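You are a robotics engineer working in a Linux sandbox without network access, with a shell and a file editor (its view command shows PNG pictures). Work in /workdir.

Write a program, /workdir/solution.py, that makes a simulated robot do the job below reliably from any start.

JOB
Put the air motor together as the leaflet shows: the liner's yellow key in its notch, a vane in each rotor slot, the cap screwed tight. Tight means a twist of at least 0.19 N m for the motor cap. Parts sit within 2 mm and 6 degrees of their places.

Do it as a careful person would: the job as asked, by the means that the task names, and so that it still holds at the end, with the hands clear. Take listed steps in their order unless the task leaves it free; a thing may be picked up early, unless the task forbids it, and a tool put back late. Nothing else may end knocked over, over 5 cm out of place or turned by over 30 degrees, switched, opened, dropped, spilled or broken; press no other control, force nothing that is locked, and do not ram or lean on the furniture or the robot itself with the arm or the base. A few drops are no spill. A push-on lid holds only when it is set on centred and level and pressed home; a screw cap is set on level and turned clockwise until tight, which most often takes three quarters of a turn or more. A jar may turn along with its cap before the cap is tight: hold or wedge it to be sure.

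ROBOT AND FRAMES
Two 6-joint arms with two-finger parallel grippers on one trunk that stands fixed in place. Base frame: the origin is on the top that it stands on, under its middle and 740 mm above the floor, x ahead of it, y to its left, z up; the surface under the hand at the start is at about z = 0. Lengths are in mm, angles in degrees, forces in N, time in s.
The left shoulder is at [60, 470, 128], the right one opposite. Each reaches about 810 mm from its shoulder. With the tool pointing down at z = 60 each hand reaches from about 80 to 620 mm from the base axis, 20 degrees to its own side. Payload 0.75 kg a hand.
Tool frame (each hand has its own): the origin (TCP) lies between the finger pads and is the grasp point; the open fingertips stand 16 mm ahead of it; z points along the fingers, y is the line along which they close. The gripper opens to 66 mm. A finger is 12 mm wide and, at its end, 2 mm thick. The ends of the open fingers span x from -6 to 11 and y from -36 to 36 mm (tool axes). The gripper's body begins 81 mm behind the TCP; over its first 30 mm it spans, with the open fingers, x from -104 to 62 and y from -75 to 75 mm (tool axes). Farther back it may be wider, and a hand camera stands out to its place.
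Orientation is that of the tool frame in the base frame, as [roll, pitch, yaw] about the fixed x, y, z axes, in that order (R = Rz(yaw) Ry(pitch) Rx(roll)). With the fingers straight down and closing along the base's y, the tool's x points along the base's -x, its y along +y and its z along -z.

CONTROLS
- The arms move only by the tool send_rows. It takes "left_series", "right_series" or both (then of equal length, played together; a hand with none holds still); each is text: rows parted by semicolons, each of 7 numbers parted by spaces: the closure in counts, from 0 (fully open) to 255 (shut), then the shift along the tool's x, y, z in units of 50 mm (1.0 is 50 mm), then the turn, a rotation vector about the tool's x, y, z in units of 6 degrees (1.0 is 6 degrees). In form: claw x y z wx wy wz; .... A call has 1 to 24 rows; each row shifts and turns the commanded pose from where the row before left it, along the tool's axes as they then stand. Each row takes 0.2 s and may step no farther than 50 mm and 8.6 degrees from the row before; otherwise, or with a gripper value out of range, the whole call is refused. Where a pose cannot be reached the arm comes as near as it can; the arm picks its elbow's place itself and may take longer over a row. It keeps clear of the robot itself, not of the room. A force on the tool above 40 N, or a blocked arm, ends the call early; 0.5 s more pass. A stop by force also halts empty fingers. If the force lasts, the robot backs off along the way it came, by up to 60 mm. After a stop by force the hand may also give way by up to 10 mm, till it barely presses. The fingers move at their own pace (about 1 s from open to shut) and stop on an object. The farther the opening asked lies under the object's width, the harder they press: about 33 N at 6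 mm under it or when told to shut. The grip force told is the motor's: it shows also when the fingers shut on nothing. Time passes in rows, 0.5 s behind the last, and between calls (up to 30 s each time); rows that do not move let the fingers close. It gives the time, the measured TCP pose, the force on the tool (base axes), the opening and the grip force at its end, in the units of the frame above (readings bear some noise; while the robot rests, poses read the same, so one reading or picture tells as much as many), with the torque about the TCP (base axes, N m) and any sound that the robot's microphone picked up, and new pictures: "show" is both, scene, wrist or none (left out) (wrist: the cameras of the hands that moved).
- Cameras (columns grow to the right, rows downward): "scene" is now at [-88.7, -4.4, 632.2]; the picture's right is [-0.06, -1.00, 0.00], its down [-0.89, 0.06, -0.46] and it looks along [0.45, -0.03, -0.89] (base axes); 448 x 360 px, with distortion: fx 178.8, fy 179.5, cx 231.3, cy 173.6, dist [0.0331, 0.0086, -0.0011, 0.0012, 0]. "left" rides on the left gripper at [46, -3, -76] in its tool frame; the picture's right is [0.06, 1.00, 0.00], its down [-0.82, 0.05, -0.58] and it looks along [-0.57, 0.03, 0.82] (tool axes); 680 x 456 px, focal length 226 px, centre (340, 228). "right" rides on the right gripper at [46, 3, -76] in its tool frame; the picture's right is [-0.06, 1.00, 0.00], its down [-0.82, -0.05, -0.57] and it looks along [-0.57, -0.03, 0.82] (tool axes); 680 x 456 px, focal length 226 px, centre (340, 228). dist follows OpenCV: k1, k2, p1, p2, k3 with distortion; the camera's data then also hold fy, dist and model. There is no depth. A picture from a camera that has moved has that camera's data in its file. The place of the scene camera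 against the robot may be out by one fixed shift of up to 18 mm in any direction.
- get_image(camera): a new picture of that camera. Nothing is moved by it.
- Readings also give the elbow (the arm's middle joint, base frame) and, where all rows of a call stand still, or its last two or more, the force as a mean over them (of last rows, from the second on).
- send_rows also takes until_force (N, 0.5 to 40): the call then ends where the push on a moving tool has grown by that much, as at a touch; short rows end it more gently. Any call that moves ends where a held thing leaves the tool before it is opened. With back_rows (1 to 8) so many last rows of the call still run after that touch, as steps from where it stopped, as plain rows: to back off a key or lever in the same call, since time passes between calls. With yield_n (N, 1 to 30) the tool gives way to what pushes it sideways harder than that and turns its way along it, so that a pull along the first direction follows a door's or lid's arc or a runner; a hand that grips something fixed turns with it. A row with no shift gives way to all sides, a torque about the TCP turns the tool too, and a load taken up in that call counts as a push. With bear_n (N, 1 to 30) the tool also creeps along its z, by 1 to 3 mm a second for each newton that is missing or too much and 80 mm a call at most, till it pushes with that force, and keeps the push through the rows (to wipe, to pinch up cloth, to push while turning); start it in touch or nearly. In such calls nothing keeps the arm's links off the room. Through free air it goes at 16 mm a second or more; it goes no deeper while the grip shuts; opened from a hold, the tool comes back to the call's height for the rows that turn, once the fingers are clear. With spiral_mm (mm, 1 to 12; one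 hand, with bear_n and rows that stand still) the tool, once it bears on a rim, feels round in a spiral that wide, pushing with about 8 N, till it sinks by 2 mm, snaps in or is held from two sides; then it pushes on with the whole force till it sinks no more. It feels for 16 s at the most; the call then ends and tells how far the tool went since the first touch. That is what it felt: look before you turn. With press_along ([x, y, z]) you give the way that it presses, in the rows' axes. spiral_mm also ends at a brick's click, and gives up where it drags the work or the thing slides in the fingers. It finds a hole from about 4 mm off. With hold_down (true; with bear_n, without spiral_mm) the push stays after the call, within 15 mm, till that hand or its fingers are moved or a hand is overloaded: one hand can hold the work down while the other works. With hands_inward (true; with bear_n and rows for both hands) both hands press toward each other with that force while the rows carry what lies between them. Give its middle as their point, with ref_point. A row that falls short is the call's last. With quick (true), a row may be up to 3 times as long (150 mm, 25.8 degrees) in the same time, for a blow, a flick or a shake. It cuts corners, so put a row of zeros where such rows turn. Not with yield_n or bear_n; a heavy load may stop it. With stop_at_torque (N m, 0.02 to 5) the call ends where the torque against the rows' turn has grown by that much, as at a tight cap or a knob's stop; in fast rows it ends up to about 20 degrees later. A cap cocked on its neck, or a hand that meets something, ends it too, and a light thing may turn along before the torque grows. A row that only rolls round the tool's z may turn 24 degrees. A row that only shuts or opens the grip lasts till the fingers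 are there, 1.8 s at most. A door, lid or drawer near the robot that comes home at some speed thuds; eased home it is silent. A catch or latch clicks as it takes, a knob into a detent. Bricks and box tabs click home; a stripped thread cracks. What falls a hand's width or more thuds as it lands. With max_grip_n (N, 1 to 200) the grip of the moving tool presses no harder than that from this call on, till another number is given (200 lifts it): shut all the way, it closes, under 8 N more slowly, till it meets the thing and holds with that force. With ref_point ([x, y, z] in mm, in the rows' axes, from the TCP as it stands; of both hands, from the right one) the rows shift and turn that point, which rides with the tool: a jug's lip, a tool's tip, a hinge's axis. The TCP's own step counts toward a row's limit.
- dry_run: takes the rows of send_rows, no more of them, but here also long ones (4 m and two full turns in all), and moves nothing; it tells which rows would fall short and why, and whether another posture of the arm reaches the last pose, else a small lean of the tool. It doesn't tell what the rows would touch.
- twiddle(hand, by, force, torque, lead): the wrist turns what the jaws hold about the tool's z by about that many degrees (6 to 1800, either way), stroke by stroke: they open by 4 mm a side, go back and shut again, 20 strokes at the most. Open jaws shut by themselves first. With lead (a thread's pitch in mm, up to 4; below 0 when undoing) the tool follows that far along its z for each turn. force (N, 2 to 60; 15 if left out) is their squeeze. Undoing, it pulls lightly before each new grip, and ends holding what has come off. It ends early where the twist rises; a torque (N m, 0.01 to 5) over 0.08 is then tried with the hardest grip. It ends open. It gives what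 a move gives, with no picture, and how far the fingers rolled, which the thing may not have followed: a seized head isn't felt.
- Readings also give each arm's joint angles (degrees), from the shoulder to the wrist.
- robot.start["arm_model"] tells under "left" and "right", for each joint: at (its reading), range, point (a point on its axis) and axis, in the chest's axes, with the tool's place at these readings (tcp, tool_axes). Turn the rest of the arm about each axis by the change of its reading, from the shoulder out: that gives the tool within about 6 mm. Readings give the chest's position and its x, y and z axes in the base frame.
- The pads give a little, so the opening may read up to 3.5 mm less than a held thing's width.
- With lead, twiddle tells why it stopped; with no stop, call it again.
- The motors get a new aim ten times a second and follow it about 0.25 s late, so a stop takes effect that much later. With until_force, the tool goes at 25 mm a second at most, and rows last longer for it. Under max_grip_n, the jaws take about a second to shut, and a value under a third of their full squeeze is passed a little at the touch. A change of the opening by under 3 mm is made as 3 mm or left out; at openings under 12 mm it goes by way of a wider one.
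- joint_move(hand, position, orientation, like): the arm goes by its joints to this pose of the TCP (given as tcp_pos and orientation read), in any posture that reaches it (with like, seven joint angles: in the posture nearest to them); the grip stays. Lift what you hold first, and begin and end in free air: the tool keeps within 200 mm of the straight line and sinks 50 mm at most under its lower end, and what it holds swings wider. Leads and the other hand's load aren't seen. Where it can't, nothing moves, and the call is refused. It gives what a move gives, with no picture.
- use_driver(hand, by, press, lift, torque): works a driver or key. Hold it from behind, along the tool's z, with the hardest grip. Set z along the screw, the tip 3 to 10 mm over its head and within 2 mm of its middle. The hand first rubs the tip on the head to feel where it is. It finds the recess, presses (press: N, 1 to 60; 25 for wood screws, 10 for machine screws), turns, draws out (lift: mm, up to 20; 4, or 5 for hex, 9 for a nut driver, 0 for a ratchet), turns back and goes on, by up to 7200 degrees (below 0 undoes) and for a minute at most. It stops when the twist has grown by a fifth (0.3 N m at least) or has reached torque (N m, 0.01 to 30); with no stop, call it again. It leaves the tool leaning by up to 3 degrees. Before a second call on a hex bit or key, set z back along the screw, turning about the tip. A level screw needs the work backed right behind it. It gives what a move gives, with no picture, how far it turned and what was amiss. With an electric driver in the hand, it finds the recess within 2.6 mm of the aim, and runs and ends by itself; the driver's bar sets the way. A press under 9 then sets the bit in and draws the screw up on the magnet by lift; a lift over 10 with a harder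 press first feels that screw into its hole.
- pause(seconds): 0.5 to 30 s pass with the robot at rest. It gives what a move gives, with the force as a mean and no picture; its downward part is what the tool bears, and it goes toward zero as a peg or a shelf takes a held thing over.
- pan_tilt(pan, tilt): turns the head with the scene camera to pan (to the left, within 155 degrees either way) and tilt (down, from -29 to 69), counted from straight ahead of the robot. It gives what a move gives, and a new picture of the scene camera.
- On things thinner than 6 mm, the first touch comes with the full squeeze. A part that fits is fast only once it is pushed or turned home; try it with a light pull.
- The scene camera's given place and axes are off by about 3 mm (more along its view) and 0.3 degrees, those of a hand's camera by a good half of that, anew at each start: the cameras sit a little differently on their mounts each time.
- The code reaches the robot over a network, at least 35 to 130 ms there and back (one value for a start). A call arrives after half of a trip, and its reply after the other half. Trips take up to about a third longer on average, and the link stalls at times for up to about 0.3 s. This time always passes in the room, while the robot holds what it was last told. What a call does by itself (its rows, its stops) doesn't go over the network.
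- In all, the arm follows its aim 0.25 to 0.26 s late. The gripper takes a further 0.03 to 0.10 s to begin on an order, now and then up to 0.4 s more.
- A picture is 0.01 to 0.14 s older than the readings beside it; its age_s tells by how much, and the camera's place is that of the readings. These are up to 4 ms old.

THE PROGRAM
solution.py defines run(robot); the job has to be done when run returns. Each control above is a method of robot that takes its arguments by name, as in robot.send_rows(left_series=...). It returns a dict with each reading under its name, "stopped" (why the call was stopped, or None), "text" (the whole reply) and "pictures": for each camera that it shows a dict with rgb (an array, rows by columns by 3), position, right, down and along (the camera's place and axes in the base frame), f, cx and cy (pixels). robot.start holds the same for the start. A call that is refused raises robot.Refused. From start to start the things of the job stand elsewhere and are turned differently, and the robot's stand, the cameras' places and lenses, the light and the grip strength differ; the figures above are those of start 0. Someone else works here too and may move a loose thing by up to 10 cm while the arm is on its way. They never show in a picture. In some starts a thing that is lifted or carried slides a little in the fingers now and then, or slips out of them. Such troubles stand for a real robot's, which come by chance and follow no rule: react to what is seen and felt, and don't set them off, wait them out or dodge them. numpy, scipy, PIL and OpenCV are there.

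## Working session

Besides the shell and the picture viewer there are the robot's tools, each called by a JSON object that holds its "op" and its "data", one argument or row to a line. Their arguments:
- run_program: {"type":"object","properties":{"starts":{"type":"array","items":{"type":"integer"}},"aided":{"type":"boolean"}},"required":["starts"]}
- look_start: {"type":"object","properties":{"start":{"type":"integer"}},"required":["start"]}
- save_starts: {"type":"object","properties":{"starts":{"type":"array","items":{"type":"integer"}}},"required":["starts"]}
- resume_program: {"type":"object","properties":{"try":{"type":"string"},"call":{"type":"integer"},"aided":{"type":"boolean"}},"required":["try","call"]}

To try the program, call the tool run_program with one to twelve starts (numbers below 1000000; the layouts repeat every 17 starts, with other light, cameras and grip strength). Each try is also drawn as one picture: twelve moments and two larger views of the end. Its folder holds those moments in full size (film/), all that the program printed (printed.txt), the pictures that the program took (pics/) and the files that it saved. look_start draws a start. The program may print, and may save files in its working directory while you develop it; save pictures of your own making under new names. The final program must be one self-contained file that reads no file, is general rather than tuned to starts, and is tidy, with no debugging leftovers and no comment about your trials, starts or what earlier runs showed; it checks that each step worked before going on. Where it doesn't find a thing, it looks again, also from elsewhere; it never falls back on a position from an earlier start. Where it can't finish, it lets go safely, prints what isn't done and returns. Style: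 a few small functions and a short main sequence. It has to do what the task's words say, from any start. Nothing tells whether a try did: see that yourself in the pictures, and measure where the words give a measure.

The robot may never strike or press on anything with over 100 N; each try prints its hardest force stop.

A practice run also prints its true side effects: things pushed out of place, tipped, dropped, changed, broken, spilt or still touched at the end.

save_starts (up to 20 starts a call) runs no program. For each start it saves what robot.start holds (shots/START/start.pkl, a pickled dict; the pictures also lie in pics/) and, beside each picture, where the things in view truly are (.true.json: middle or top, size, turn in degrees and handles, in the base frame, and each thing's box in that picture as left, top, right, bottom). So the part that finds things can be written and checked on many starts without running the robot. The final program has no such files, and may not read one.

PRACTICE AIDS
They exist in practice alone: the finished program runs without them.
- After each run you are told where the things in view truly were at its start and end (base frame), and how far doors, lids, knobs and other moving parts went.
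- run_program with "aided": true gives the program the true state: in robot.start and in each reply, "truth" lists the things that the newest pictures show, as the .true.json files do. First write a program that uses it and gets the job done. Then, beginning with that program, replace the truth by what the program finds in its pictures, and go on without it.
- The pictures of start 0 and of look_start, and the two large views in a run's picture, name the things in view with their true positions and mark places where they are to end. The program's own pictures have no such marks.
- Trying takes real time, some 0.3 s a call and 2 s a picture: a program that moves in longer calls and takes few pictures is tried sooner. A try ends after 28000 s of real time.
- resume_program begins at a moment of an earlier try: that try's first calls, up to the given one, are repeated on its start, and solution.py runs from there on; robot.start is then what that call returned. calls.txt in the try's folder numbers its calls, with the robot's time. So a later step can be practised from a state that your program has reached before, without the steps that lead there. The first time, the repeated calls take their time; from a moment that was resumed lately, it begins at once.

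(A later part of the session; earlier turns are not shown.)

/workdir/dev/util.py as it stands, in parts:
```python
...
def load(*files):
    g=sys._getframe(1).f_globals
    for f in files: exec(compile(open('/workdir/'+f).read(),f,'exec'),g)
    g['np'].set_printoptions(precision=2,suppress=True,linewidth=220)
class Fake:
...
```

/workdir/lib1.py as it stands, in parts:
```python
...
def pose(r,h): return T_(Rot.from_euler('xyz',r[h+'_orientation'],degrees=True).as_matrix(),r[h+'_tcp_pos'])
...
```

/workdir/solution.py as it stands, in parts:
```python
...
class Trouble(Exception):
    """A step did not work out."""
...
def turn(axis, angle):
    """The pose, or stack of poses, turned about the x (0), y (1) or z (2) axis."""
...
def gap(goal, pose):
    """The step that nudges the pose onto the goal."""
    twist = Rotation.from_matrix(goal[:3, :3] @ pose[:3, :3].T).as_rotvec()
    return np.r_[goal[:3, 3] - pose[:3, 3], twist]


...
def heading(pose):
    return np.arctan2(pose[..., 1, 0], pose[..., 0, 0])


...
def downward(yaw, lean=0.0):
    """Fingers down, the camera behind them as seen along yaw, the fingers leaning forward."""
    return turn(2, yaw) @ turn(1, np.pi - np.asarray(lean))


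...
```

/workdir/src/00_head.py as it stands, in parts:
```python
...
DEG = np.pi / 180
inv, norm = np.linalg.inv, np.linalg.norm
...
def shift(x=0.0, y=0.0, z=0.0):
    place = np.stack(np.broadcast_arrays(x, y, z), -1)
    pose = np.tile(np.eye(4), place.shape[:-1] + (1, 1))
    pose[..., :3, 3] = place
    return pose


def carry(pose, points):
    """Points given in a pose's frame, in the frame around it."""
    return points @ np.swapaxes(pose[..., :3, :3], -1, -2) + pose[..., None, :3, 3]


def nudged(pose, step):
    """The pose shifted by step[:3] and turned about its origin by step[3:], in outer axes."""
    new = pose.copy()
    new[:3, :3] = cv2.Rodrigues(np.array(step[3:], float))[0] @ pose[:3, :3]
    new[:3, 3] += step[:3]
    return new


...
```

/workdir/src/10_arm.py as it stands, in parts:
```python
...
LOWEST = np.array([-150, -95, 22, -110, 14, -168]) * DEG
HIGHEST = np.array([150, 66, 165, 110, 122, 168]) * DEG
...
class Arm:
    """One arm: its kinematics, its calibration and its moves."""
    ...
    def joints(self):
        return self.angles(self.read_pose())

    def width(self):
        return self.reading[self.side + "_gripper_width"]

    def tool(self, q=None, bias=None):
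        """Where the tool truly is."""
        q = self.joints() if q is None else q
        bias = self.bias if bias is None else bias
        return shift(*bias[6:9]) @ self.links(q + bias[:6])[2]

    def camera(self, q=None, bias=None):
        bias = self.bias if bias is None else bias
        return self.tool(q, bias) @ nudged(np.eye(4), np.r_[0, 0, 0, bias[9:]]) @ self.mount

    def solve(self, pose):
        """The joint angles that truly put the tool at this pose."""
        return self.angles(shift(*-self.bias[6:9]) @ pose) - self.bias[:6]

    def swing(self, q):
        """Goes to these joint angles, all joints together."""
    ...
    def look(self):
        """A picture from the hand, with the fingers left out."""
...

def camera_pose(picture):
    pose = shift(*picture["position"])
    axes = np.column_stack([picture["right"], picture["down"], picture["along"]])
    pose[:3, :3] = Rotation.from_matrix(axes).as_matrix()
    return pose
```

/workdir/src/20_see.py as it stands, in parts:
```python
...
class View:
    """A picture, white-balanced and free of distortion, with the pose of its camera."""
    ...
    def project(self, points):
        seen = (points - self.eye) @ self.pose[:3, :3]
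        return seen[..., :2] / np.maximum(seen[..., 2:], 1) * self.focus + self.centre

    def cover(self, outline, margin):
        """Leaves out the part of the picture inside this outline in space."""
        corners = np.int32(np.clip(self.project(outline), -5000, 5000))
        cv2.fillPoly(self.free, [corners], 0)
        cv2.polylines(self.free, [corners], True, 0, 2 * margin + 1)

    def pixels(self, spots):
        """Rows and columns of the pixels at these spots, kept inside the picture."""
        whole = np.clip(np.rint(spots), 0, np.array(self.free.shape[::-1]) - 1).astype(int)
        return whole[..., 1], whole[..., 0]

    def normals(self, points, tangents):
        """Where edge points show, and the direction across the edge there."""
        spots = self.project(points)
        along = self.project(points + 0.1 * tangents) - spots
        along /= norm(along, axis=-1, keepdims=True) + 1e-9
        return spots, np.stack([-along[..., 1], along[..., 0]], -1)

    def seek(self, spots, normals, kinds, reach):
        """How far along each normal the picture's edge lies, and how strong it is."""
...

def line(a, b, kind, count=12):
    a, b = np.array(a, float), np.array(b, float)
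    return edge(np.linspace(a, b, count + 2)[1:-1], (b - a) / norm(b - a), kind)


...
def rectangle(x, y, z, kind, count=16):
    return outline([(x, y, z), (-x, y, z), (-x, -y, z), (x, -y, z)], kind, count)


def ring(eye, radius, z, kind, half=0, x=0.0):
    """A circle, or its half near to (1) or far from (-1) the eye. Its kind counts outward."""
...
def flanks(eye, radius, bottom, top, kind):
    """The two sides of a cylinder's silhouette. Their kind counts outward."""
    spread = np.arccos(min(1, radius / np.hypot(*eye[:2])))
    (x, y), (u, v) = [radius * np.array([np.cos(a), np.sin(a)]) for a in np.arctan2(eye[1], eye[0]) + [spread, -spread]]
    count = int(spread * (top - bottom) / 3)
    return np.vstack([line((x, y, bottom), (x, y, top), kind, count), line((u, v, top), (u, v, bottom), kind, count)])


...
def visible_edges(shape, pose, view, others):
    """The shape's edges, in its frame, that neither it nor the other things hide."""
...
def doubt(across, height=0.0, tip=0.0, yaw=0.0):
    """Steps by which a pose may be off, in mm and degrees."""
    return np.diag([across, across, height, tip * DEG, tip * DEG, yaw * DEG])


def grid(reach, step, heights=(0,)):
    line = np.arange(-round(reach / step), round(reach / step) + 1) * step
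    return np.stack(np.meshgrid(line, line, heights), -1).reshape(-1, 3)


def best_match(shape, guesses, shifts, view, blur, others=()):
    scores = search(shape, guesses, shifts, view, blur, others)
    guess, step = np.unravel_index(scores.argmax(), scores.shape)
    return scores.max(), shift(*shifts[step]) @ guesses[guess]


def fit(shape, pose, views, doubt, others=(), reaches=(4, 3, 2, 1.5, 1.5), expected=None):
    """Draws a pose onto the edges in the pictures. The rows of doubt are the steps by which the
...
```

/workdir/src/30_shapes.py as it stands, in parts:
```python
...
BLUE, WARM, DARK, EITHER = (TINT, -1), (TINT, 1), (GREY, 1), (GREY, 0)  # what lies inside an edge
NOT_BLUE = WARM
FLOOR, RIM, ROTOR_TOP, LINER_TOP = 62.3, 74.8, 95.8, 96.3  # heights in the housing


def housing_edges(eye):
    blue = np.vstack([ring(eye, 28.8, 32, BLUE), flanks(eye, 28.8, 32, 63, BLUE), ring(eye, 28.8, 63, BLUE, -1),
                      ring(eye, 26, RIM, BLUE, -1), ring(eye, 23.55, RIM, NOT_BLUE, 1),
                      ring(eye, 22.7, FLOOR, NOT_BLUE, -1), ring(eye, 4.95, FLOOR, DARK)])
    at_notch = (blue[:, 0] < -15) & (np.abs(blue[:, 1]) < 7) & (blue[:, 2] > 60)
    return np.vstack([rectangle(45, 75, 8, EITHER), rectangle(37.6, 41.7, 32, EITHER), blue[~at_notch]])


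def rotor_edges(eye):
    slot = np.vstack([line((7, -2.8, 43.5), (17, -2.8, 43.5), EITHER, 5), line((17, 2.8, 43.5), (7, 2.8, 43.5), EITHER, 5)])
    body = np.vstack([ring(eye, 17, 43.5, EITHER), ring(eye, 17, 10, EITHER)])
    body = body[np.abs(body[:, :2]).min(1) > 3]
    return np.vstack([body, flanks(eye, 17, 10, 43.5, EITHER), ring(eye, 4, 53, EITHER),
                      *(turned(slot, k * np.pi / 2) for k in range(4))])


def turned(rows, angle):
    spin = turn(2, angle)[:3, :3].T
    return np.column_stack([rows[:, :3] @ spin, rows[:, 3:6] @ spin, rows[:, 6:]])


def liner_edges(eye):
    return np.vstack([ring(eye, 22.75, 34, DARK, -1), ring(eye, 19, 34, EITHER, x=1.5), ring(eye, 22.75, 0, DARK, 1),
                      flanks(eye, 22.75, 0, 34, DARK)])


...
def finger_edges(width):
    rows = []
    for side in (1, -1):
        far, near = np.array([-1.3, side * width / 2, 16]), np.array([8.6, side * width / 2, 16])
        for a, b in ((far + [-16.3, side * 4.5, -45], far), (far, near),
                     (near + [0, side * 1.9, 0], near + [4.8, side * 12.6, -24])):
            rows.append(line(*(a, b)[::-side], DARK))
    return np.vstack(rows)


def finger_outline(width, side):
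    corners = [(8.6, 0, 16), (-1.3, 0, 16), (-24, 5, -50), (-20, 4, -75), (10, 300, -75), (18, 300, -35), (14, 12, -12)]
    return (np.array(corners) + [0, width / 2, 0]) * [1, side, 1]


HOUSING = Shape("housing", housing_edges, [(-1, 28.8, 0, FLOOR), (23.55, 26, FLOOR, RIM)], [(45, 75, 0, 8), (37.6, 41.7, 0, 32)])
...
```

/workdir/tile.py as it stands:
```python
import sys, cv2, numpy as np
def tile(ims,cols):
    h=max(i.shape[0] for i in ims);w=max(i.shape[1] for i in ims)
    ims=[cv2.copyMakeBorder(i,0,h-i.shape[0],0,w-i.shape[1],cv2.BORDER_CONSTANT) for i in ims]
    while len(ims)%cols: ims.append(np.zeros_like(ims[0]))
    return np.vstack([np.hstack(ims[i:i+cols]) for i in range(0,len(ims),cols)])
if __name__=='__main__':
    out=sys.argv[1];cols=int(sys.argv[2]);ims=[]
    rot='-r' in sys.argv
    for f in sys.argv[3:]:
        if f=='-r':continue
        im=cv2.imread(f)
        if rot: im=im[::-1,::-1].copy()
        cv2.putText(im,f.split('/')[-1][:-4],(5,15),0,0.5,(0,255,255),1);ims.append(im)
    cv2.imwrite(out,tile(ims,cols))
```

```bash
cd /workdir; cat > dev/hmodel.py <<'EOF'
from util import *
load('src/00_head.py','src/10_arm.py','src/20_see.py','src/30_shapes.py')
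names='px py pz bx by bz rb rbz fl top_r top_z rim_r rim_z in_r in_z fl_r fl_z ho_r ho_z bx0 by0'.split()
D0=np.array([45,75,8,37.6,41.7,32,28.8,32,28.8,28.8,63,26,74.8,23.55,74.8,22.7,62.3,4.95,62.3,0,0])
def fams(eye,d):
    px,py,pz,bx,by,bz,rb,rbz,fl,top_r,top_z,rim_r,rim_z,in_r,in_z,fl_r,fl_z,ho_r,ho_z,bx0,by0=d
    def R(r,z,kind,half,r0,z0):
        rows=ring(eye,r0,z0,kind,half);rows[:,:2]*=r/r0;rows[:,2]=z;return rows
    f=flanks(eye,28.8,32,63,BLUE);f[:,:2]*=fl/28.8
    b=rectangle(bx,by,bz,EITHER);b[:,:2]+=bx0,by0
    return [rectangle(px,py,pz,EITHER),b,R(rb,rbz,BLUE,0,28.8,32),f,R(top_r,top_z,BLUE,-1,28.8,63),R(rim_r,rim_z,BLUE,-1,26,74.8),R(in_r,in_z,NOT_BLUE,1,23.55,74.8),R(fl_r,fl_z,NOT_BLUE,-1,22.7,62.3),R(ho_r,ho_z,DARK,0,4.95,62.3)]
data=[];arms=[];Hs=[]
for n,s in enumerate((0,5,6,7,12,16)):
    start,log,H,cal=pickle.load(open(f'runs/014_start{s}/log.pkl','rb'));Hs.append(H)
    for k,side in enumerate(('left','right')):
        A=Arm(Fake(start),side);A.bias=cal[k][0];arms.append(A)
        for e in log:
            if e[0]==side and e[1]=='housing':
                A.reading=e[2];v=View(e[2]['pictures'][side],A.camera(),A.white);v.rgb=e[2]['pictures'][side]['rgb']
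                for sg in (1,-1): v.cover(carry(A.tool(),finger_outline(A.width(),sg)),3)
                eye=carry(inv(H),v.eye[None])[0];F=fams(eye,D0);rows=np.vstack(F);fam=np.concatenate([[i]*len(f) for i,f in enumerate(F)])
                sh=HOUSING._replace(edges=lambda e:np.c_[rows,np.arange(len(rows))]);ix=visible_edges(sh,H,v,())[:,-1].astype(int)
                r=rows[ix];ix=ix[~((r[:,0]<-15)&(np.abs(r[:,1])<7)&(r[:,2]>60))];ix=ix[v.free[v.pixels(v.project(carry(H,rows[ix,:3])))]>0]
                data.append(dict(n=n,a=len(arms)-1,q=A.joints(),v=v,eye=eye,ix=ix,fam=fam[ix]))
nd=len(D0);NB=15
x=np.r_[D0,np.zeros(18),np.concatenate([np.r_[A.bias,0,0,0] for A in arms]),np.zeros(6*len(data)),0,0,0]
mu=np.r_[D0,np.zeros(len(x)-nd)];o1=nd+18;o2=o1+NB*12
sig=np.r_[np.ones(nd)*1.,np.tile([30,30,.1],6),np.tile(np.r_[[3*DEG]*6,[1.]*3,[.3*DEG]*3,[.3]*3],12),np.tile([.1]*3+[.03*DEG]*3,len(data)),1,1,1]
def proj(x,d,i):
    A=arms[d['a']];b=x[o1+NB*d['a']:][:NB];h=x[nd+3*d['n']:][:3];H=nudged(nudged(Hs[d['n']],[h[0],h[1],0,0,0,h[2]]),x[o2+6*i:][:6])
    v=d['v'];v.pose=A.camera(d['q'],b[:12])@shift(*b[12:]+x[-3:]);v.eye=v.pose[:3,3];rows=np.vstack(fams(d['eye'],x[:nd]))[d['ix']]
    return v.normals(carry(H,rows[:,:3]),rows[:,3:6]@H[:3,:3].T),rows
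for reach in (4,3,2,2,1.5,1.5):
    Hh=np.diag(sig**-2.);g=-(x-mu)/sig**2;res=[]
    for i,d in enumerate(data):
        (sp,nr),rows=proj(x,d,i);o,st=d['v'].seek(sp,nr,rows[:,6:],reach)
        cols=np.r_[0:nd,nd+3*d['n']+np.arange(3),o1+NB*d['a']+np.arange(NB),o2+6*i+np.arange(6),len(x)-3:len(x)];J=[]
        for c in cols:
            y=x.copy();y[c]+=1e-4;J.append(((proj(y,d,i)[0][0]-sp)*nr).sum(1)/1e-4)
        J=np.array(J);w=st**2/(st**2+.04**2)/(1+(3*o/reach)**2)
        Hh[np.ix_(cols,cols)]+=(J*w)@J.T;g[cols]+=J@(w*o);res.append(np.c_[d['fam'],o,st,rows[:,:3]])
    x+=np.linalg.solve(Hh,g)
res=np.vstack(res);sd=np.sqrt(np.diag(inv(Hh)))
print({n:(round(v,2),round(s,2)) for n,v,s in zip(names,x[:nd].tolist(),sd.tolist())},x[-3:])
for f in range(9):
    r=res[res[:,0]==f];r2=r[r[:,2]>.03];print(f,len(r),len(r2),np.percentile(r2[:,1],[10,25,50,75,90]),np.median(r2[:,2]))
B=x[o1:o2].reshape(12,NB)/np.r_[[DEG]*6,[1]*3,[DEG]*3,[1]*3];print(B);print(B.mean(0),B.std(0));print(x[o2:-3].reshape(-1,6).std(0)*[1,1,1,57,57,57])
for f in (0,1):
  r=res[(res[:,0]==f)&(res[:,2]>.03)];w,h=np.abs(r[:,3]).max(),np.abs(r[:,4]).max()
  for nm,m in (('-x',r[:,3]<r[:,3].min()+.1),('+x',r[:,3]>r[:,3].max()-.1),('-y',r[:,4]<r[:,4].min()+.1),('+y',r[:,4]>r[:,4].max()-.1)): print(f,nm,m.sum(),np.percentile(r[m,1],[10,25,50,75,90]))
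EOF
time python3 dev/hmodel.py
```

```text
{'px': (44.67, 0.07), 'py': (74.52, 0.11), 'pz': (9.23, 0.31), 'bx': (36.89, 0.06), 'by': (41.09, 0.06), 'bz': (32.52, 0.3), 'rb': (29.09, 0.06), 'rbz': (33.52, 0.32), 'fl': (29.0, 0.05), 'top_r': (29.29, 0.06), 'top_z': (61.65, 0.36), 'rim_r': (26.06, 0.05), 'rim_z': (75.0, 0.3), 'in_r': (23.76, 0.05), 'in_z': (75.11, 0.3), 'fl_r': (22.67, 0.06), 'fl_z': (62.13, 0.31), 'ho_r': (5.07, 0.02), 'ho_z': (61.72, 0.3), 'bx0': (-0.48, 0.02), 'by0': (0.0, 0.02)} [ 0.04  0.52 -0.3 ]
0 3338 3297 [-0.7  -0.3   0.04  0.42  0.74] 0.13630205392837524
1 3379 3228 [-0.48 -0.24  0.01  0.35  0.93] 0.18174901604652405
2 2341 1997 [-0.73 -0.34  0.02  0.34  0.62] 0.05678196996450424
3 1748 1512 [-1.16 -0.55 -0.01  0.34  0.57] 0.14274004846811295
4 959 956 [-0.41 -0.17  0.    0.18  0.35] 0.1725066378712654
5 2862 2823 [-0.38 -0.18  0.01  0.17  0.36] 0.19855906069278717
6 1644 1640 [-0.44 -0.24 -0.03  0.21  0.43] 0.1889670342206955
7 2379 2290 [-0.4  -0.22 -0.02  0.23  0.49] 0.07905856519937515
8 1800 1736 [-0.38 -0.19 -0.01  0.18  0.36] 0.35471779108047485
[[ 2.38 -0.43 -0.38 -5.32  3.31  0.41  0.03  0.2  -0.8   0.24 -0.05  0.    0.07 -0.08  0.15]
 [ 1.73  0.65 -0.05 -3.99 -0.25 -0.   -0.02 -0.2  -0.08  0.    0.06 -0.    0.13  0.01 -0.04]
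 [-2.57  1.01 -0.56  4.84 -1.68  1.79 -0.02 -0.28 -0.08 -0.17 -0.02  0.02 -0.3  -0.03  0.09]
 [-0.46  0.15 -0.05  1.08  0.77 -7.4   0.02  0.28 -0.37 -0.06  0.07 -0.07  0.   -0.13 -0.03]
 [-0.67  0.15 -0.41  1.89  1.49 -1.99 -0.    0.34 -0.81  0.08  0.02 -0.02 -0.03 -0.1   0.13]
 [ 0.55 -0.17 -0.19 -0.18  0.45 -0.13  0.   -0.34 -0.24 -0.28  0.13 -0.    0.06  0.03  0.23]
 [ 0.1   0.09  0.16  0.58 -1.46 -0.48 -0.01 -0.01  0.08  0.03  0.08 -0.    0.08  0.   -0.16]
 [-0.9   0.13 -0.11  2.54 -1.5   1.49  0.01  0.01  0.03 -0.11  0.02  0.01  0.01  0.1   0.02]
 [-0.82  0.47  0.31  5.24  3.37 -5.25  0.   -0.41  0.15  0.05  0.24 -0.05 -0.1   0.12 -0.02]
 [ 0.72  0.35 -0.4   0.86 -0.39  0.12  0.    0.41  0.23  0.09 -0.02  0.    0.15  0.16  0.08]
 [ 1.65  0.62 -0.41 -0.69  3.8   2.16  0.02  0.54  0.1   0.07  0.08  0.02  0.04  0.12 -0.4 ]
 [ 0.82  0.26 -0.2   0.93 -2.86 -0.44 -0.02 -0.54  0.16 -0.12  0.31 -0.   -0.1  -0.16 -0.07]]
[ 0.21  0.27 -0.19  0.65  0.42 -0.81  0.   -0.   -0.14 -0.02  0.08 -0.01  0.    0.   -0.  ] [1.33 0.37 0.25 2.94 2.11 2.72 0.02 0.34 0.34 0.13 0.1  0.03 0.12 0.1  0.16]
[0.04 0.04 0.03 0.01 0.   0.  ]
0 -x 840 [-0.63 -0.17  0.24  0.57  0.92]
0 +x 598 [-1.25 -0.78 -0.02  0.39  0.72]
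0 -y 921 [-0.56 -0.31 -0.02  0.26  0.56]
0 +y 938 [-0.54 -0.24 -0.    0.38  0.71]
1 -x 958 [-0.49 -0.29  0.01  0.21  0.42]
1 +x 632 [-0.38 -0.17  0.01  0.27  1.1 ]
1 -y 750 [-0.45 -0.21  0.01  0.49  1.02]
1 +y 888 [-0.55 -0.28  0.03  0.71  1.12]
real	0m21.270s
user	0m40.677s
sys	0m0.234s
```

```bash
cd /workdir; python3 - <<'EOF'
s=open('src/30_shapes.py').read()
a=s.index('def housing_edges');b=s.index('def rotor_edges')
s=s[:a]+'''def housing_edges(eye):
    body = np.vstack([ring(eye, 29.1, 33.5, BLUE), flanks(eye, 29, 32, 62, BLUE), ring(eye, 29.3, 61.7, BLUE, -1),
                      ring(eye, 26.05, RIM, BLUE, -1), ring(eye, 23.75, RIM, NOT_BLUE, 1),
                      ring(eye, 22.7, FLOOR, NOT_BLUE, -1), ring(eye, 5.05, 61.7, DARK)])
    at_notch = (body[:, 0] < -15) & (np.abs(body[:, 1]) < 7) & (body[:, 2] > 60)
    return np.vstack([rectangle(44.7, 74.5, 9.2, EITHER), moved(rectangle(36.9, 41.1, 32.5, EITHER), shift(-0.5)),
                      body[~at_notch]])


'''+s[b:]
s=s.replace("FLOOR, RIM, ROTOR_TOP, LINER_TOP = 62.3, 74.8, 95.8, 96.3","FLOOR, RIM, ROTOR_TOP, LINER_TOP = 62.1, 75.0, 95.6, 96.1")
a=s.index('def turned');b=s.index('def liner_edges')
s=s[:a]+s[b:]
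s=s.replace("turned(slot, k * np.pi / 2)","moved(slot, turn(2, k * np.pi / 2))")
s=s.replace("np.array([-1.3, side * width / 2, 16]), np.array([8.6, side * width / 2, 16])","np.array([-1.6, side * width / 2, 15.5]), np.array([8.3, side * width / 2, 15.5])")
open('src/30_shapes.py','w').write(s)
s=open('src/20_see.py').read()
s=s.replace('''def line(a, b''','''def moved(rows, pose):
    return np.column_stack([carry(pose, rows[:, :3]), rows[:, 3:6] @ pose[:3, :3].T, rows[:, 6:]])


def line(a, b''',1)
open('src/20_see.py','w').write(s)
s=open('src/10_arm.py').read()
s=s.replace('''def camera_pose''','''def within_limits(q, margin=0.0):
    return np.all((q > LOWEST + margin) & (q < HIGHEST - margin), -1)


def camera_pose''')
open('src/10_arm.py','w').write(s)
EOF
cat > src/40_calib.py <<'EOF'
# ------------------------------------------------------------------ calibration

BIAS_DOUBT = np.r_[np.array([0.6, 0.5, 0.4, 3, 3, 3]) * DEG, [0.5] * 3, [0.2 * DEG] * 3]
SIGHTS = (0, 20, 130), (50, 25, 90), (-50, 25, 90), (80, 10, 70), (0, 0, 70), (-80, 10, 70)  # turn, lean, distance


def park(arm):
    arm.swing(arm.solve(shift(300, 420 * arm.sign, 270) @ downward(0)))


def scene_view(robot):
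    picture = robot.get_image(camera="scene")["pictures"]["scene"]
    return View(picture, camera_pose(picture), np.median(picture["rgb"][100:200, 140:300], (0, 1)))


def adjust(arms, housing):
    """Sets the arms' biases, and gives the housing's pose, that best explain all sightings of it."""
    def errors(values):
        pose, parts = nudged(housing, [*values[:2], 0, 0, 0, values[2]]), [values[:3] / [30, 30, 0.1]]
        for arm, bias in zip(arms, values[3:].reshape(2, -1)):
            parts += [weight @ gap(arm.camera(q, bias) @ seen, pose) for q, seen, weight in arm.sightings]
            parts.append(bias / BIAS_DOUBT)
        return np.concatenate(parts)

    values = least_squares(errors, np.r_[0, 0, 0, arms[0].bias, arms[1].bias], x_scale="jac").x
    arms[0].bias, arms[1].bias = values[3:].reshape(2, -1)
    return nudged(housing, [*values[:2], 0, 0, 0, values[2]])


def sight_housing(arm, housing, yaw, lean, distance):
    """Looks at the housing from one side and notes where the camera saw it."""
    bearing = np.arctan2(*(housing[:2, 3] - arm.shoulder[:2])[::-1])
    stretch = turn(2, bearing) @ turn(1, -np.arange(0, 45, 5) * DEG)
    q = arm.solve(shift(*housing[:2, 3], 60) @ stretch @ downward(yaw * DEG, lean * DEG) @ shift(z=-distance))
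    if not within_limits(q).any():
        return
    arm.swing(q[within_limits(q)][0])
    view = arm.look()
    yaws, reach = ((0,), 24) if arm.sightings else ((-12, -6, 0, 6, 12), 48)
    guesses = housing @ turn(2, np.array(yaws) * DEG)
    pose = best_match(HOUSING, guesses, grid(reach, 3, (-20, -10, 0, 10, 20)), view, 2.5)[1]
    seen = fit(HOUSING, pose, [view], doubt(10, 10, 4, 6), reaches=(8, 8, 6, 4, 3, 2, 1.5, 1.5))
    if seen.share > 0.6:
        spread = inv(seen.firmness) + doubt(0.1, 0.1, 0.05, 0.05) ** 2
        arm.sightings.append((arm.joints(), inv(view.pose) @ seen.pose, np.linalg.cholesky(inv(spread)).T))


def calibrate(robot, arms):
    """Finds the housing, and learns from it how far each arm's readings are off."""
    for arm in arms:
        park(arm)
    guesses = [shift(x, y) @ turn(2, yaw * DEG) for x in (150, 250, 350, 450) for y in (-200, -100, 0, 100, 200)
               for yaw in (-20, 0, 20)]
    housing = best_match(HOUSING, guesses, grid(50, 4), scene_view(robot), 1.0)[1]
    for arm in arms:
        for sight in SIGHTS:
            sight_housing(arm, housing, *sight)
            housing = adjust(arms, housing)
        park(arm)
        if len(arm.sightings) < 3:
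            raise Trouble("the housing was not found")
    return housing


EOF
cat > dev/t3.py <<'EOF'
import pickle,time
np.set_printoptions(precision=2,suppress=True,linewidth=200)
U=np.array([1,1,1,57.3,57.3,57.3])
def run(robot):
    arms=[Arm(robot,s) for s in ('left','right')];log=[]
    H=calibrate(robot,arms)
    print('H',H[:3,3],heading(H)/DEG)
    for A in arms: print('bias',A.bias[:6]/DEG,A.bias[6:9],A.bias[9:]/DEG,'res',np.abs([gap(A.camera(q)@seen,H)*U for q,seen,W in A.sightings]).max(0))
    r=robot.get_image(camera='scene');log.append(('scene',r['pictures']['scene']))
    T={t['name']:t for t in r['truth']}
    for A in arms:
        for x in (400,270,140):
            A.swing(A.solve(shift(x,230*A.sign,290)@downward(0)));A.look();log.append((A.side,'survey',A.reading))
            T.update({t['name']:t for t in A.reading['truth']})
        park(A)
    for A in arms:
        for name in ('slotted rotor','cylinder liner','brass end plate','motor cap','vane block'):
            if name not in T: continue
            t=T[name];c=np.array(t['centre'])
            if (c[1]>0)!=(A.sign>0) or np.hypot(*c[:2])<170: continue
            az=np.arctan2(*(c[:2]-A.shoulder[:2])[::-1]);top=t['foot_top_z'][1]+(22 if 'block' in name else 0)
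            for yaw,lean,d in ((0,10,90),(70,5,50),(-70,20,60)):
                q=A.solve(shift(c[0],c[1],top)@turn(2,az)@turn(1,-np.arange(0,30,5)*DEG)@downward(yaw*DEG,lean*DEG)@shift(z=-d))
                if not within_limits(q).any(): continue
                q=q[within_limits(q)][0]
                up=A.solve(shift(z=60)@A.tool(q))
                if within_limits(up): A.swing(up)
                A.swing(q);A.look();log.append((A.side,name,A.reading,t))
                if within_limits(up): A.swing(up)
        park(A)
    pickle.dump((robot.start,log,H,[(A.bias,A.mount) for A in arms]),open('log.pkl','wb'))
EOF
cat src/*.py dev/t3.py > solution.py
```

```text
(no output)
```

{"op": "run_program", "data": {
  "starts": [0,1,2,4,9,16],
  "aided": true
}}

```text
start 0: the program ran to its end; ended at 150 s after 106 calls; force stops 0; side effects: none; picture: runs/015_start0/film.png
truly, at the start (base frame, mm): slotted rotor middle [211.0, 37.0, 27.0], turned -149.0 degrees; rotor vane middle [266.0, 253.0, 21.0], turned -17.0 degrees; rotor vane middle [256.0, 219.0, 21.0], turned -17.0 degrees; rotor vane middle [246.0, 184.0, 21.0], turned -17.0 degrees; rotor vane middle [235.0, 150.0, 21.0], turned -17.0 degrees; cylinder liner middle [414.0, -102.0, 17.0], turned 23.0 degrees; brass end plate middle [405.0, -232.0, 5.0], turned 168.0 degrees; motor cap middle [252.0, -175.0, 22.0], turned 152.0 degrees; vane block middle [261.0, 234.0, 8.0], turned -107.0 degrees; leaflet middle [602.0, -15.0, 133.0], turned -88.0 degrees
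truly, at the end (base frame, mm): slotted rotor middle [167.0, -50.0, 17.0], turned 151.0 degrees; rotor vane middle [266.0, 253.0, 21.0], turned -17.0 degrees; rotor vane middle [256.0, 219.0, 21.0], turned -17.0 degrees; rotor vane middle [246.0, 184.0, 21.0], turned -17.0 degrees; rotor vane middle [235.0, 150.0, 21.0], turned -17.0 degrees; cylinder liner middle [414.0, -102.0, 17.0], turned 23.0 degrees; brass end plate middle [405.0, -232.0, 5.0], turned 168.0 degrees; motor cap middle [252.0, -175.0, 22.0], turned 152.0 degrees; vane block middle [261.0, 234.0, 8.0], turned -107.0 degrees; notebook middle [675.0, 430.0, 7.0], turned -84.0 degrees
H [341.82 -51.48   0.  ] 0.9341656165429824
bias [ 2.39 -0.39 -0.33 -5.36  3.21  0.29] [ 0.17  0.05 -0.47] [ 0.19 -0.11  0.  ] res [0.43 0.51 0.32 0.22 0.41 0.39]
bias [ 1.72  0.64 -0.14 -4.1  -0.11 -0.06] [-0.17 -0.05 -0.43] [-0.08  0.16 -0.  ] res [0.94 0.62 0.76 0.44 0.8  0.21]

start 1: the program ran to its end; ended at 145 s after 106 calls; force stops 0; side effects: none; picture: runs/015_start1/film.png
truly, at the start (base frame, mm): slotted rotor middle [151.0, 203.0, 27.0], turned -105.0 degrees; rotor vane middle [275.0, 163.0, 21.0], turned 11.0 degrees; cylinder liner middle [277.0, -75.0, 17.0], turned 13.0 degrees; brass end plate middle [327.0, -175.0, 5.0], turned 75.0 degrees; motor cap middle [426.0, -54.0, 22.0], turned 71.0 degrees; vane block middle [258.0, 250.0, 8.0], turned -79.0 degrees; torch middle [715.0, -420.0, 22.0], turned -105.0 degrees; leaflet middle [654.0, 153.0, 133.0], turned -90.0 degrees; notebook middle [675.0, 530.0, 7.0], turned -84.0 degrees
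truly, at the end (base frame, mm): slotted rotor middle [151.0, 203.0, 27.0], turned -105.0 degrees; rotor vane middle [254.0, 269.0, 21.0], turned 11.0 degrees; rotor vane middle [261.0, 234.0, 21.0], turned 11.0 degrees; rotor vane middle [268.0, 199.0, 21.0], turned 11.0 degrees; rotor vane middle [275.0, 163.0, 21.0], turned 11.0 degrees; cylinder liner middle [277.0, -75.0, 17.0], turned 13.0 degrees; brass end plate middle [327.0, -175.0, 5.0], turned 75.0 degrees; motor cap middle [426.0, -54.0, 22.0], turned 71.0 degrees; vane block middle [258.0, 250.0, 8.0], turned -79.0 degrees
H [338.86  50.02   0.  ] -0.27261113092445716
bias [-1.16  0.36  0.16  2.92  1.05  3.15] [-0.02 -0.28 -0.05] [0.07 0.04 0.01] res [0.69 0.24 0.42 0.28 0.67 0.58]
bias [ 0.59  0.23 -0.3  -1.42  1.53 -0.23] [ 0.02  0.28 -0.22] [-0.01  0.14 -0.  ] res [0.49 0.12 0.28 0.24 0.3  0.16]

start 2: the program ran to its end; ended at 150 s after 104 calls; force stops 0; side effects: none; picture: runs/015_start2/film.png
truly, at the start (base frame, mm): slotted rotor middle [443.0, -28.0, 27.0], turned -49.0 degrees; rotor vane middle [391.0, 138.0, 21.0], turned 29.0 degrees; rotor vane middle [409.0, 107.0, 21.0], turned 29.0 degrees; rotor vane middle [426.0, 75.0, 21.0], turned 29.0 degrees; rotor vane middle [444.0, 44.0, 21.0], turned 29.0 degrees; cylinder liner middle [172.0, -275.0, 17.0], turned 147.0 degrees; brass end plate middle [372.0, -284.0, 5.0], turned -154.0 degrees; motor cap middle [271.0, -120.0, 22.0], turned -136.0 degrees; vane block middle [401.0, 121.0, 8.0], turned -61.0 degrees; leaflet middle [635.0, -113.0, 133.0], turned -89.0 degrees
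truly, at the end (base frame, mm): slotted rotor middle [443.0, -28.0, 27.0], turned -49.0 degrees; rotor vane middle [391.0, 138.0, 21.0], turned 29.0 degrees; rotor vane middle [409.0, 107.0, 21.0], turned 29.0 degrees; rotor vane middle [426.0, 75.0, 21.0], turned 29.0 degrees; rotor vane middle [444.0, 44.0, 21.0], turned 29.0 degrees; cylinder liner middle [172.0, -275.0, 17.0], turned 147.0 degrees; brass end plate middle [447.0, -270.0, 5.0], turned -158.0 degrees; motor cap middle [271.0, -120.0, 22.0], turned -136.0 degrees; vane block middle [401.0, 121.0, 8.0], turned -61.0 degrees; notebook middle [625.0, 480.0, 7.0], turned -84.0 degrees; torch middle [665.0, -470.0, 22.0], turned -105.0 degrees
H [300.81   0.29   0.  ] 0.24170838146665968
bias [ 0.47  0.32 -0.56 -0.86 -0.4   2.62] [ 0.03  0.14 -0.52] [-0.05  0.01  0.01] res [0.48 0.24 0.38 0.19 0.38 0.48]
bias [ 0.33  0.15 -0.24 -0.4  -1.84  2.09] [-0.03 -0.14 -0.26] [-0.11 -0.16  0.01] res [0.45 0.28 0.44 0.19 0.29 0.4 ]

start 4: the program ran to its end; ended at 128 s after 94 calls; force stops 0; side effects: none; picture: runs/015_start4/film.png
truly, at the start (base frame, mm): slotted rotor middle [244.0, -9.0, 27.0], turned -23.0 degrees; rotor vane middle [283.0, 151.0, 21.0], turned -28.0 degrees; rotor vane middle [266.0, 119.0, 21.0], turned -28.0 degrees; rotor vane middle [249.0, 88.0, 21.0], turned -28.0 degrees; cylinder liner middle [305.0, -244.0, 17.0], turned -145.0 degrees; brass end plate middle [372.0, -40.0, 5.0], turned 87.0 degrees; motor cap middle [85.0, -75.0, 22.0], turned 102.0 degrees; vane block middle [273.0, 133.0, 8.0], turned -118.0 degrees; leaflet middle [538.0, 8.0, 133.0], turned -84.0 degrees; notebook middle [525.0, 380.0, 7.0], turned -84.0 degrees
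truly, at the end (base frame, mm): slotted rotor middle [321.0, -41.0, 23.0], turned 12.0 degrees; rotor vane middle [283.0, 151.0, 21.0], turned -28.0 degrees; rotor vane middle [266.0, 119.0, 21.0], turned -28.0 degrees; rotor vane middle [249.0, 88.0, 21.0], turned -28.0 degrees; rotor vane middle [232.0, 56.0, 21.0], turned -28.0 degrees; cylinder liner middle [305.0, -244.0, 17.0], turned -145.0 degrees; brass end plate middle [372.0, -40.0, 5.0], turned 87.0 degrees; motor cap middle [85.0, -75.0, 22.0], turned 102.0 degrees; notebook middle [525.0, 380.0, 7.0], turned -84.0 degrees; vane block middle [273.0, 133.0, 8.0], turned -118.0 degrees; torch middle [565.0, -570.0, 22.0], turned -105.0 degrees
H [ 195.25 -100.47    0.  ] -0.6344903803833853
bias [-0.57  0.11  0.2   0.78 -1.52  3.28] [-0.05 -0.02 -0.17] [-0.1   0.08  0.01] res [0.38 0.31 0.34 0.21 0.29 0.32]
bias [-0.59 -0.2  -0.16  0.51  1.02  1.54] [ 0.05  0.02 -0.33] [-0.13 -0.01  0.01] res [0.39 0.43 0.35 0.43 0.4  0.33]

start 9: the program ran to its end; ended at 129 s after 94 calls; force stops 0; side effects: none; picture: runs/015_start9/film.png
truly, at the start (base frame, mm): slotted rotor middle [132.0, 3.0, 27.0], turned -15.0 degrees; rotor vane middle [327.0, 285.0, 21.0], turned -3.0 degrees; rotor vane middle [326.0, 249.0, 21.0], turned -3.0 degrees; rotor vane middle [324.0, 213.0, 21.0], turned -3.0 degrees; rotor vane middle [322.0, 177.0, 21.0], turned -3.0 degrees; cylinder liner middle [214.0, 181.0, 17.0], turned 126.0 degrees; brass end plate middle [226.0, -345.0, 5.0], turned -38.0 degrees; motor cap middle [94.0, -146.0, 22.0], turned -67.0 degrees; vane block middle [326.0, 265.0, 8.0], turned -93.0 degrees; leaflet middle [607.0, 57.0, 133.0], turned -89.0 degrees
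truly, at the end (base frame, mm): slotted rotor middle [132.0, 3.0, 27.0], turned -15.0 degrees; rotor vane middle [327.0, 285.0, 21.0], turned -3.0 degrees; rotor vane middle [326.0, 249.0, 21.0], turned -3.0 degrees; rotor vane middle [324.0, 213.0, 21.0], turned -3.0 degrees; rotor vane middle [322.0, 177.0, 21.0], turned -3.0 degrees; cylinder liner middle [214.0, 181.0, 17.0], turned 126.0 degrees; brass end plate middle [226.0, -345.0, 5.0], turned -38.0 degrees; motor cap middle [94.0, -146.0, 22.0], turned -67.0 degrees; vane block middle [326.0, 265.0, 8.0], turned -93.0 degrees; notebook middle [575.0, 480.0, 7.0], turned -84.0 degrees; torch middle [615.0, -470.0, 22.0], turned -105.0 degrees
H [247.43  -2.56   0.  ] -0.9284084611314594
bias [-0.65  0.08 -0.32 -0.02 -1.72 -1.02] [-0.11  0.43 -0.3 ] [ 0.09  0.26 -0.  ] res [0.33 0.3  0.4  0.3  0.5  0.22]
bias [-1.91  0.11 -0.02  2.06  2.3  -1.66] [ 0.11 -0.43 -0.13] [-0.13  0.47 -0.01] res [0.79 0.27 0.37 0.21 0.52 0.12]

start 16: the program ran to its end; ended at 143 s after 106 calls; force stops 0; side effects: none; picture: runs/015_start16/film.png
truly, at the start (base frame, mm): slotted rotor middle [385.0, -35.0, 17.0], turned -88.0 degrees; rotor vane middle [336.0, 177.0, 21.0], turned -24.0 degrees; rotor vane middle [321.0, 144.0, 21.0], turned -24.0 degrees; rotor vane middle [307.0, 111.0, 21.0], turned -24.0 degrees; rotor vane middle [292.0, 78.0, 21.0], turned -24.0 degrees; cylinder liner middle [282.0, -226.0, 17.0], turned -107.0 degrees; brass end plate middle [169.0, -65.0, 5.0], turned -60.0 degrees; motor cap middle [298.0, -349.0, 22.0], turned 172.0 degrees; vane block middle [328.0, 159.0, 8.0], turned -114.0 degrees; leaflet middle [559.0, -133.0, 133.0], turned -106.0 degrees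; notebook middle [625.0, 380.0, 7.0], turned -84.0 degrees
truly, at the end (base frame, mm): slotted rotor middle [385.0, -35.0, 17.0], turned -88.0 degrees; rotor vane middle [336.0, 177.0, 21.0], turned -24.0 degrees; rotor vane middle [321.0, 144.0, 21.0], turned -24.0 degrees; rotor vane middle [307.0, 111.0, 21.0], turned -24.0 degrees; rotor vane middle [292.0, 78.0, 21.0], turned -24.0 degrees; cylinder liner middle [282.0, -226.0, 17.0], turned -107.0 degrees; brass end plate middle [169.0, -65.0, 5.0], turned -60.0 degrees; motor cap middle [331.0, -409.0, 22.0], turned 170.0 degrees; vane block middle [328.0, 159.0, 8.0], turned -114.0 degrees; notebook middle [625.0, 380.0, 7.0], turned -84.0 degrees; leaflet middle [559.0, -133.0, 133.0], turned -106.0 degrees
H [298.67 -95.45   0.  ] 1.3682956515491014
bias [ 1.81  0.72 -0.72 -0.81  3.9   2.23] [0.1  0.1  0.16] [0.12 0.27 0.01] res [0.6  0.18 0.27 0.21 0.37 0.42]
bias [ 0.59  0.18 -0.11  0.91 -2.88 -0.77] [-0.1  -0.1  -0.06] [-0.16  0.37 -0.  ] res [0.6  0.28 0.36 0.23 0.41 0.1 ]
```

```bash
cd /workdir; cat > dev/show.py <<'EOF'
from util import *
load('src/00_head.py','src/10_arm.py','src/20_see.py','src/30_shapes.py')
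def views(run,s):
    start,log,H,cal=pickle.load(open(f'runs/{run}_start{s}/log.pkl','rb'))
    arms={}
    for k,side in enumerate(('left','right')):
        A=arms[side]=Arm(Fake(start),side);A.bias=cal[k][0];A.mount=cal[k][1]
    out=[]
    for e in log:
        if e[0]=='scene':
            p=e[1];v=View(p,camera_pose(p),np.median(p['rgb'][100:200,140:300],(0,1)));v.rgb=p['rgb'];v.name='scene';v.t=None;v.truth=[]
        else:
            A=arms[e[0]];A.reading=e[2];p=e[2]['pictures'][A.side];v=View(p,A.camera(),A.white);v.rgb=p['rgb'];v.name=e[1];v.t=e[3] if len(e)>3 else None;v.truth=e[2].get('truth',[])
            for sg in (1,-1): v.cover(carry(A.tool(),finger_outline(A.width(),sg)),3)
        v.start=s;out.append(v)
    return H,out
if __name__=='__main__':
    ims=[]
    for s in (0,4):
        H,V=views('015',s)
        for v in V:
            t=[t for t in v.truth if 'slotted' in t['name']]
            if t: print(s,v.name,t[0])
            if v.name in ('slotted rotor','brass end plate'): ims.append(v.rgb[:260,100:580,::-1].copy())
    cv2.imwrite('view/a.png',tile(ims,4))
EOF
python3 dev/show.py; head -60 runs/015_start0/calls.txt | cut -c1-150
```

```text
0 survey {'name': 'slotted rotor', 'centre': [211.0, 37.0, 27.0], 'size': [34.0, 34.0, 53.0], 'yaw': -149.0, 'tilt': 0, 'foot_top_z': [0.0, 53.0]}
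0 survey {'name': 'slotted rotor', 'centre': [211.0, 37.0, 27.0], 'size': [34.0, 34.0, 53.0], 'yaw': -149.0, 'tilt': 0, 'foot_top_z': [0.0, 53.0]}
0 survey {'name': 'slotted rotor', 'centre': [211.0, 37.0, 27.0], 'size': [34.0, 34.0, 53.0], 'yaw': -149.0, 'tilt': 0, 'foot_top_z': [0.0, 53.0]}
0 survey {'name': 'slotted rotor', 'centre': [211.0, 37.0, 27.0], 'size': [34.0, 34.0, 53.0], 'yaw': -149.0, 'tilt': 0, 'foot_top_z': [0.0, 53.0]}
0 survey {'name': 'slotted rotor', 'centre': [211.0, 37.0, 27.0], 'size': [34.0, 34.0, 53.0], 'yaw': -149.0, 'tilt': 0, 'foot_top_z': [0.0, 53.0]}
0 survey {'name': 'slotted rotor', 'centre': [211.0, 37.0, 27.0], 'size': [34.0, 34.0, 53.0], 'yaw': -149.0, 'tilt': 0, 'foot_top_z': [0.0, 53.0]}
0 slotted rotor {'name': 'slotted rotor', 'centre': [211.0, 37.0, 27.0], 'size': [34.0, 34.0, 53.0], 'yaw': -149.0, 'tilt': 0, 'foot_top_z': [0.0, 53.0]}
0 slotted rotor {'name': 'slotted rotor', 'centre': [167.0, -50.0, 17.0], 'size': [34.0, 34.0, 53.0], 'yaw': 151.0, 'tilt': 90, 'foot_top_z': [-5.0, 40.0]}
0 slotted rotor {'name': 'slotted rotor', 'centre': [167.0, -50.0, 17.0], 'size': [34.0, 34.0, 53.0], 'yaw': 151.0, 'tilt': 90, 'foot_top_z': [-5.0, 40.0]}
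0 vane block {'name': 'slotted rotor', 'centre': [167.0, -50.0, 17.0], 'size': [34.0, 34.0, 53.0], 'yaw': 151.0, 'tilt': 90, 'foot_top_z': [-5.0, 40.0]}
0 vane block {'name': 'slotted rotor', 'centre': [167.0, -50.0, 17.0], 'size': [34.0, 34.0, 53.0], 'yaw': 151.0, 'tilt': 90, 'foot_top_z': [-5.0, 40.0]}
0 vane block {'name': 'slotted rotor', 'centre': [167.0, -50.0, 17.0], 'size': [34.0, 34.0, 53.0], 'yaw': 151.0, 'tilt': 90, 'foot_top_z': [-5.0, 40.0]}
0 cylinder liner {'name': 'slotted rotor', 'centre': [167.0, -50.0, 17.0], 'size': [34.0, 34.0, 53.0], 'yaw': 151.0, 'tilt': 90, 'foot_top_z': [-5.0, 40.0]}
0 cylinder liner {'name': 'slotted rotor', 'centre': [167.0, -50.0, 17.0], 'size': [34.0, 34.0, 53.0], 'yaw': 151.0, 'tilt': 90, 'foot_top_z': [-5.0, 40.0]}
0 cylinder liner {'name': 'slotted rotor', 'centre': [167.0, -50.0, 17.0], 'size': [34.0, 34.0, 53.0], 'yaw': 151.0, 'tilt': 90, 'foot_top_z': [-5.0, 40.0]}
0 brass end plate {'name': 'slotted rotor', 'centre': [167.0, -50.0, 17.0], 'size': [34.0, 34.0, 53.0], 'yaw': 151.0, 'tilt': 90, 'foot_top_z': [-5.0, 40.0]}
0 brass end plate {'name': 'slotted rotor', 'centre': [167.0, -50.0, 17.0], 'size': [34.0, 34.0, 53.0], 'yaw': 151.0, 'tilt': 90, 'foot_top_z': [-5.0, 40.0]}
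0 brass end plate {'name': 'slotted rotor', 'centre': [167.0, -50.0, 17.0], 'size': [34.0, 34.0, 53.0], 'yaw': 151.0, 'tilt': 90, 'foot_top_z': [-5.0, 40.0]}
0 motor cap {'name': 'slotted rotor', 'centre': [167.0, -50.0, 17.0], 'size': [34.0, 34.0, 53.0], 'yaw': 151.0, 'tilt': 90, 'foot_top_z': [-5.0, 40.0]}
0 motor cap {'name': 'slotted rotor', 'centre': [167.0, -50.0, 17.0], 'size': [34.0, 34.0, 53.0], 'yaw': 151.0, 'tilt': 90, 'foot_top_z': [-5.0, 40.0]}
0 motor cap {'name': 'slotted rotor', 'centre': [167.0, -50.0, 17.0], 'size': [34.0, 34.0, 53.0], 'yaw': 151.0, 'tilt': 90, 'foot_top_z': [-5.0, 40.0]}
4 survey {'name': 'slotted rotor', 'centre': [244.0, -9.0, 27.0], 'size': [34.0, 34.0, 53.0], 'yaw': -23.0, 'tilt': 0, 'foot_top_z': [0.0, 53.0]}
4 survey {'name': 'slotted rotor', 'centre': [244.0, -9.0, 27.0], 'size': [34.0, 34.0, 53.0], 'yaw': -23.0, 'tilt': 0, 'foot_top_z': [0.0, 53.0]}
4 survey {'name': 'slotted rotor', 'centre': [244.0, -9.0, 27.0], 'size': [34.0, 34.0, 53.0], 'yaw': -23.0, 'tilt': 0, 'foot_top_z': [0.0, 53.0]}
4 survey {'name': 'slotted rotor', 'centre': [244.0, -9.0, 27.0], 'size': [34.0, 34.0, 53.0], 'yaw': -23.0, 'tilt': 0, 'foot_top_z': [0.0, 53.0]}
4 survey {'name': 'slotted rotor', 'centre': [244.0, -9.0, 27.0], 'size': [34.0, 34.0, 53.0], 'yaw': -23.0, 'tilt': 0, 'foot_top_z': [0.0, 53.0]}
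4 survey {'name': 'slotted rotor', 'centre': [244.0, -9.0, 27.0], 'size': [34.0, 34.0, 53.0], 'yaw': -23.0, 'tilt': 0, 'foot_top_z': [0.0, 53.0]}
4 vane block {'name': 'slotted rotor', 'centre': [244.0, -9.0, 27.0], 'size': [34.0, 34.0, 53.0], 'yaw': -23.0, 'tilt': 0, 'foot_top_z': [0.0, 53.0]}
4 vane block {'name': 'slotted rotor', 'centre': [244.0, -9.0, 27.0], 'size': [34.0, 34.0, 53.0], 'yaw': -23.0, 'tilt': 0, 'foot_top_z': [0.0, 53.0]}
4 vane block {'name': 'slotted rotor', 'centre': [244.0, -9.0, 27.0], 'size': [34.0, 34.0, 53.0], 'yaw': -23.0, 'tilt': 0, 'foot_top_z': [0.0, 53.0]}
4 slotted rotor {'name': 'slotted rotor', 'centre': [244.0, -9.0, 27.0], 'size': [34.0, 34.0, 53.0], 'yaw': -23.0, 'tilt': 0, 'foot_top_z': [0.0, 53.0]}
4 slotted rotor {'name': 'slotted rotor', 'centre': [321.0, -41.0, 23.0], 'size': [34.0, 34.0, 53.0], 'yaw': 12.0, 'tilt': 35, 'foot_top_z': [-10.0, 57.0]}
4 slotted rotor {'name': 'slotted rotor', 'centre': [321.0, -41.0, 23.0], 'size': [34.0, 34.0, 53.0], 'yaw': 12.0, 'tilt': 35, 'foot_top_z': [-10.0, 57.0]}
4 cylinder liner {'name': 'slotted rotor', 'centre': [321.0, -41.0, 23.0], 'size': [34.0, 34.0, 53.0], 'yaw': 12.0, 'tilt': 35, 'foot_top_z': [-10.0, 57.0]}
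4 cylinder liner {'name': 'slotted rotor', 'centre': [321.0, -41.0, 23.0], 'size': [34.0, 34.0, 53.0], 'yaw': 12.0, 'tilt': 35, 'foot_top_z': [-10.0, 57.0]}
4 cylinder liner {'name': 'slotted rotor', 'centre': [321.0, -41.0, 23.0], 'size': [34.0, 34.0, 53.0], 'yaw': 12.0, 'tilt': 35, 'foot_top_z': [-10.0, 57.0]}
4 brass end plate {'name': 'slotted rotor', 'centre': [321.0, -41.0, 23.0], 'size': [34.0, 34.0, 53.0], 'yaw': 12.0, 'tilt': 35, 'foot_top_z': [-10.0, 57.0]}
4 brass end plate {'name': 'slotted rotor', 'centre': [321.0, -41.0, 23.0], 'size': [34.0, 34.0, 53.0], 'yaw': 12.0, 'tilt': 35, 'foot_top_z': [-10.0, 57.0]}
4 brass end plate {'name': 'slotted rotor', 'centre': [321.0, -41.0, 23.0], 'size': [34.0, 34.0, 53.0], 'yaw': 12.0, 'tilt': 35, 'foot_top_z': [-10.0, 57.0]}
1 1.6 s joint_move
2 3.2 s joint_move
3 3.4 s get_image
4 6.8 s joint_move
5 7.6 s send_rows
6 10.4 s joint_move
7 11.2 s send_rows
8 13.9 s joint_move
9 14.7 s send_rows
10 17.6 s joint_move
11 18.5 s send_rows
12 20.6 s joint_move
13 21.4 s send_rows
14 23.6 s joint_move
15 24.4 s send_rows
16 26.9 s joint_move
17 28.6 s joint_move
18 29.5 s send_rows
19 32.4 s joint_move
20 33.2 s send_rows
21 36.1 s joint_move
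22 37.0 s send_rows
23 40.2 s joint_move
24 41.0 s send_rows
25 43.3 s joint_move
26 44.1 s send_rows
27 46.6 s joint_move
28 47.4 s send_rows
29 49.6 s joint_move
30 49.8 s get_image
31 51.5 s joint_move
32 52.3 s send_rows
33 53.7 s joint_move
34 54.6 s send_rows
35 55.9 s joint_move
36 56.7 s send_rows
37 58.7 s joint_move
38 60.4 s joint_move
39 61.2 s send_rows
40 62.6 s joint_move
41 63.5 s send_rows
42 64.8 s joint_move
43 65.6 s send_rows
44 67.8 s joint_move
45 69.8 s joint_move
46 70.9 s joint_move
47 71.7 s send_rows
48 72.8 s joint_move
49 74.5 s joint_move
50 75.6 s joint_move
51 76.4 s send_rows
52 77.5 s joint_move
53 80.3 s joint_move
54 81.4 s joint_move
55 82.2 s send_rows
56 83.3 s joint_move
57 85.2 s joint_move
58 86.3 s joint_move
59 87.1 s send_rows
60 88.2 s joint_move
```

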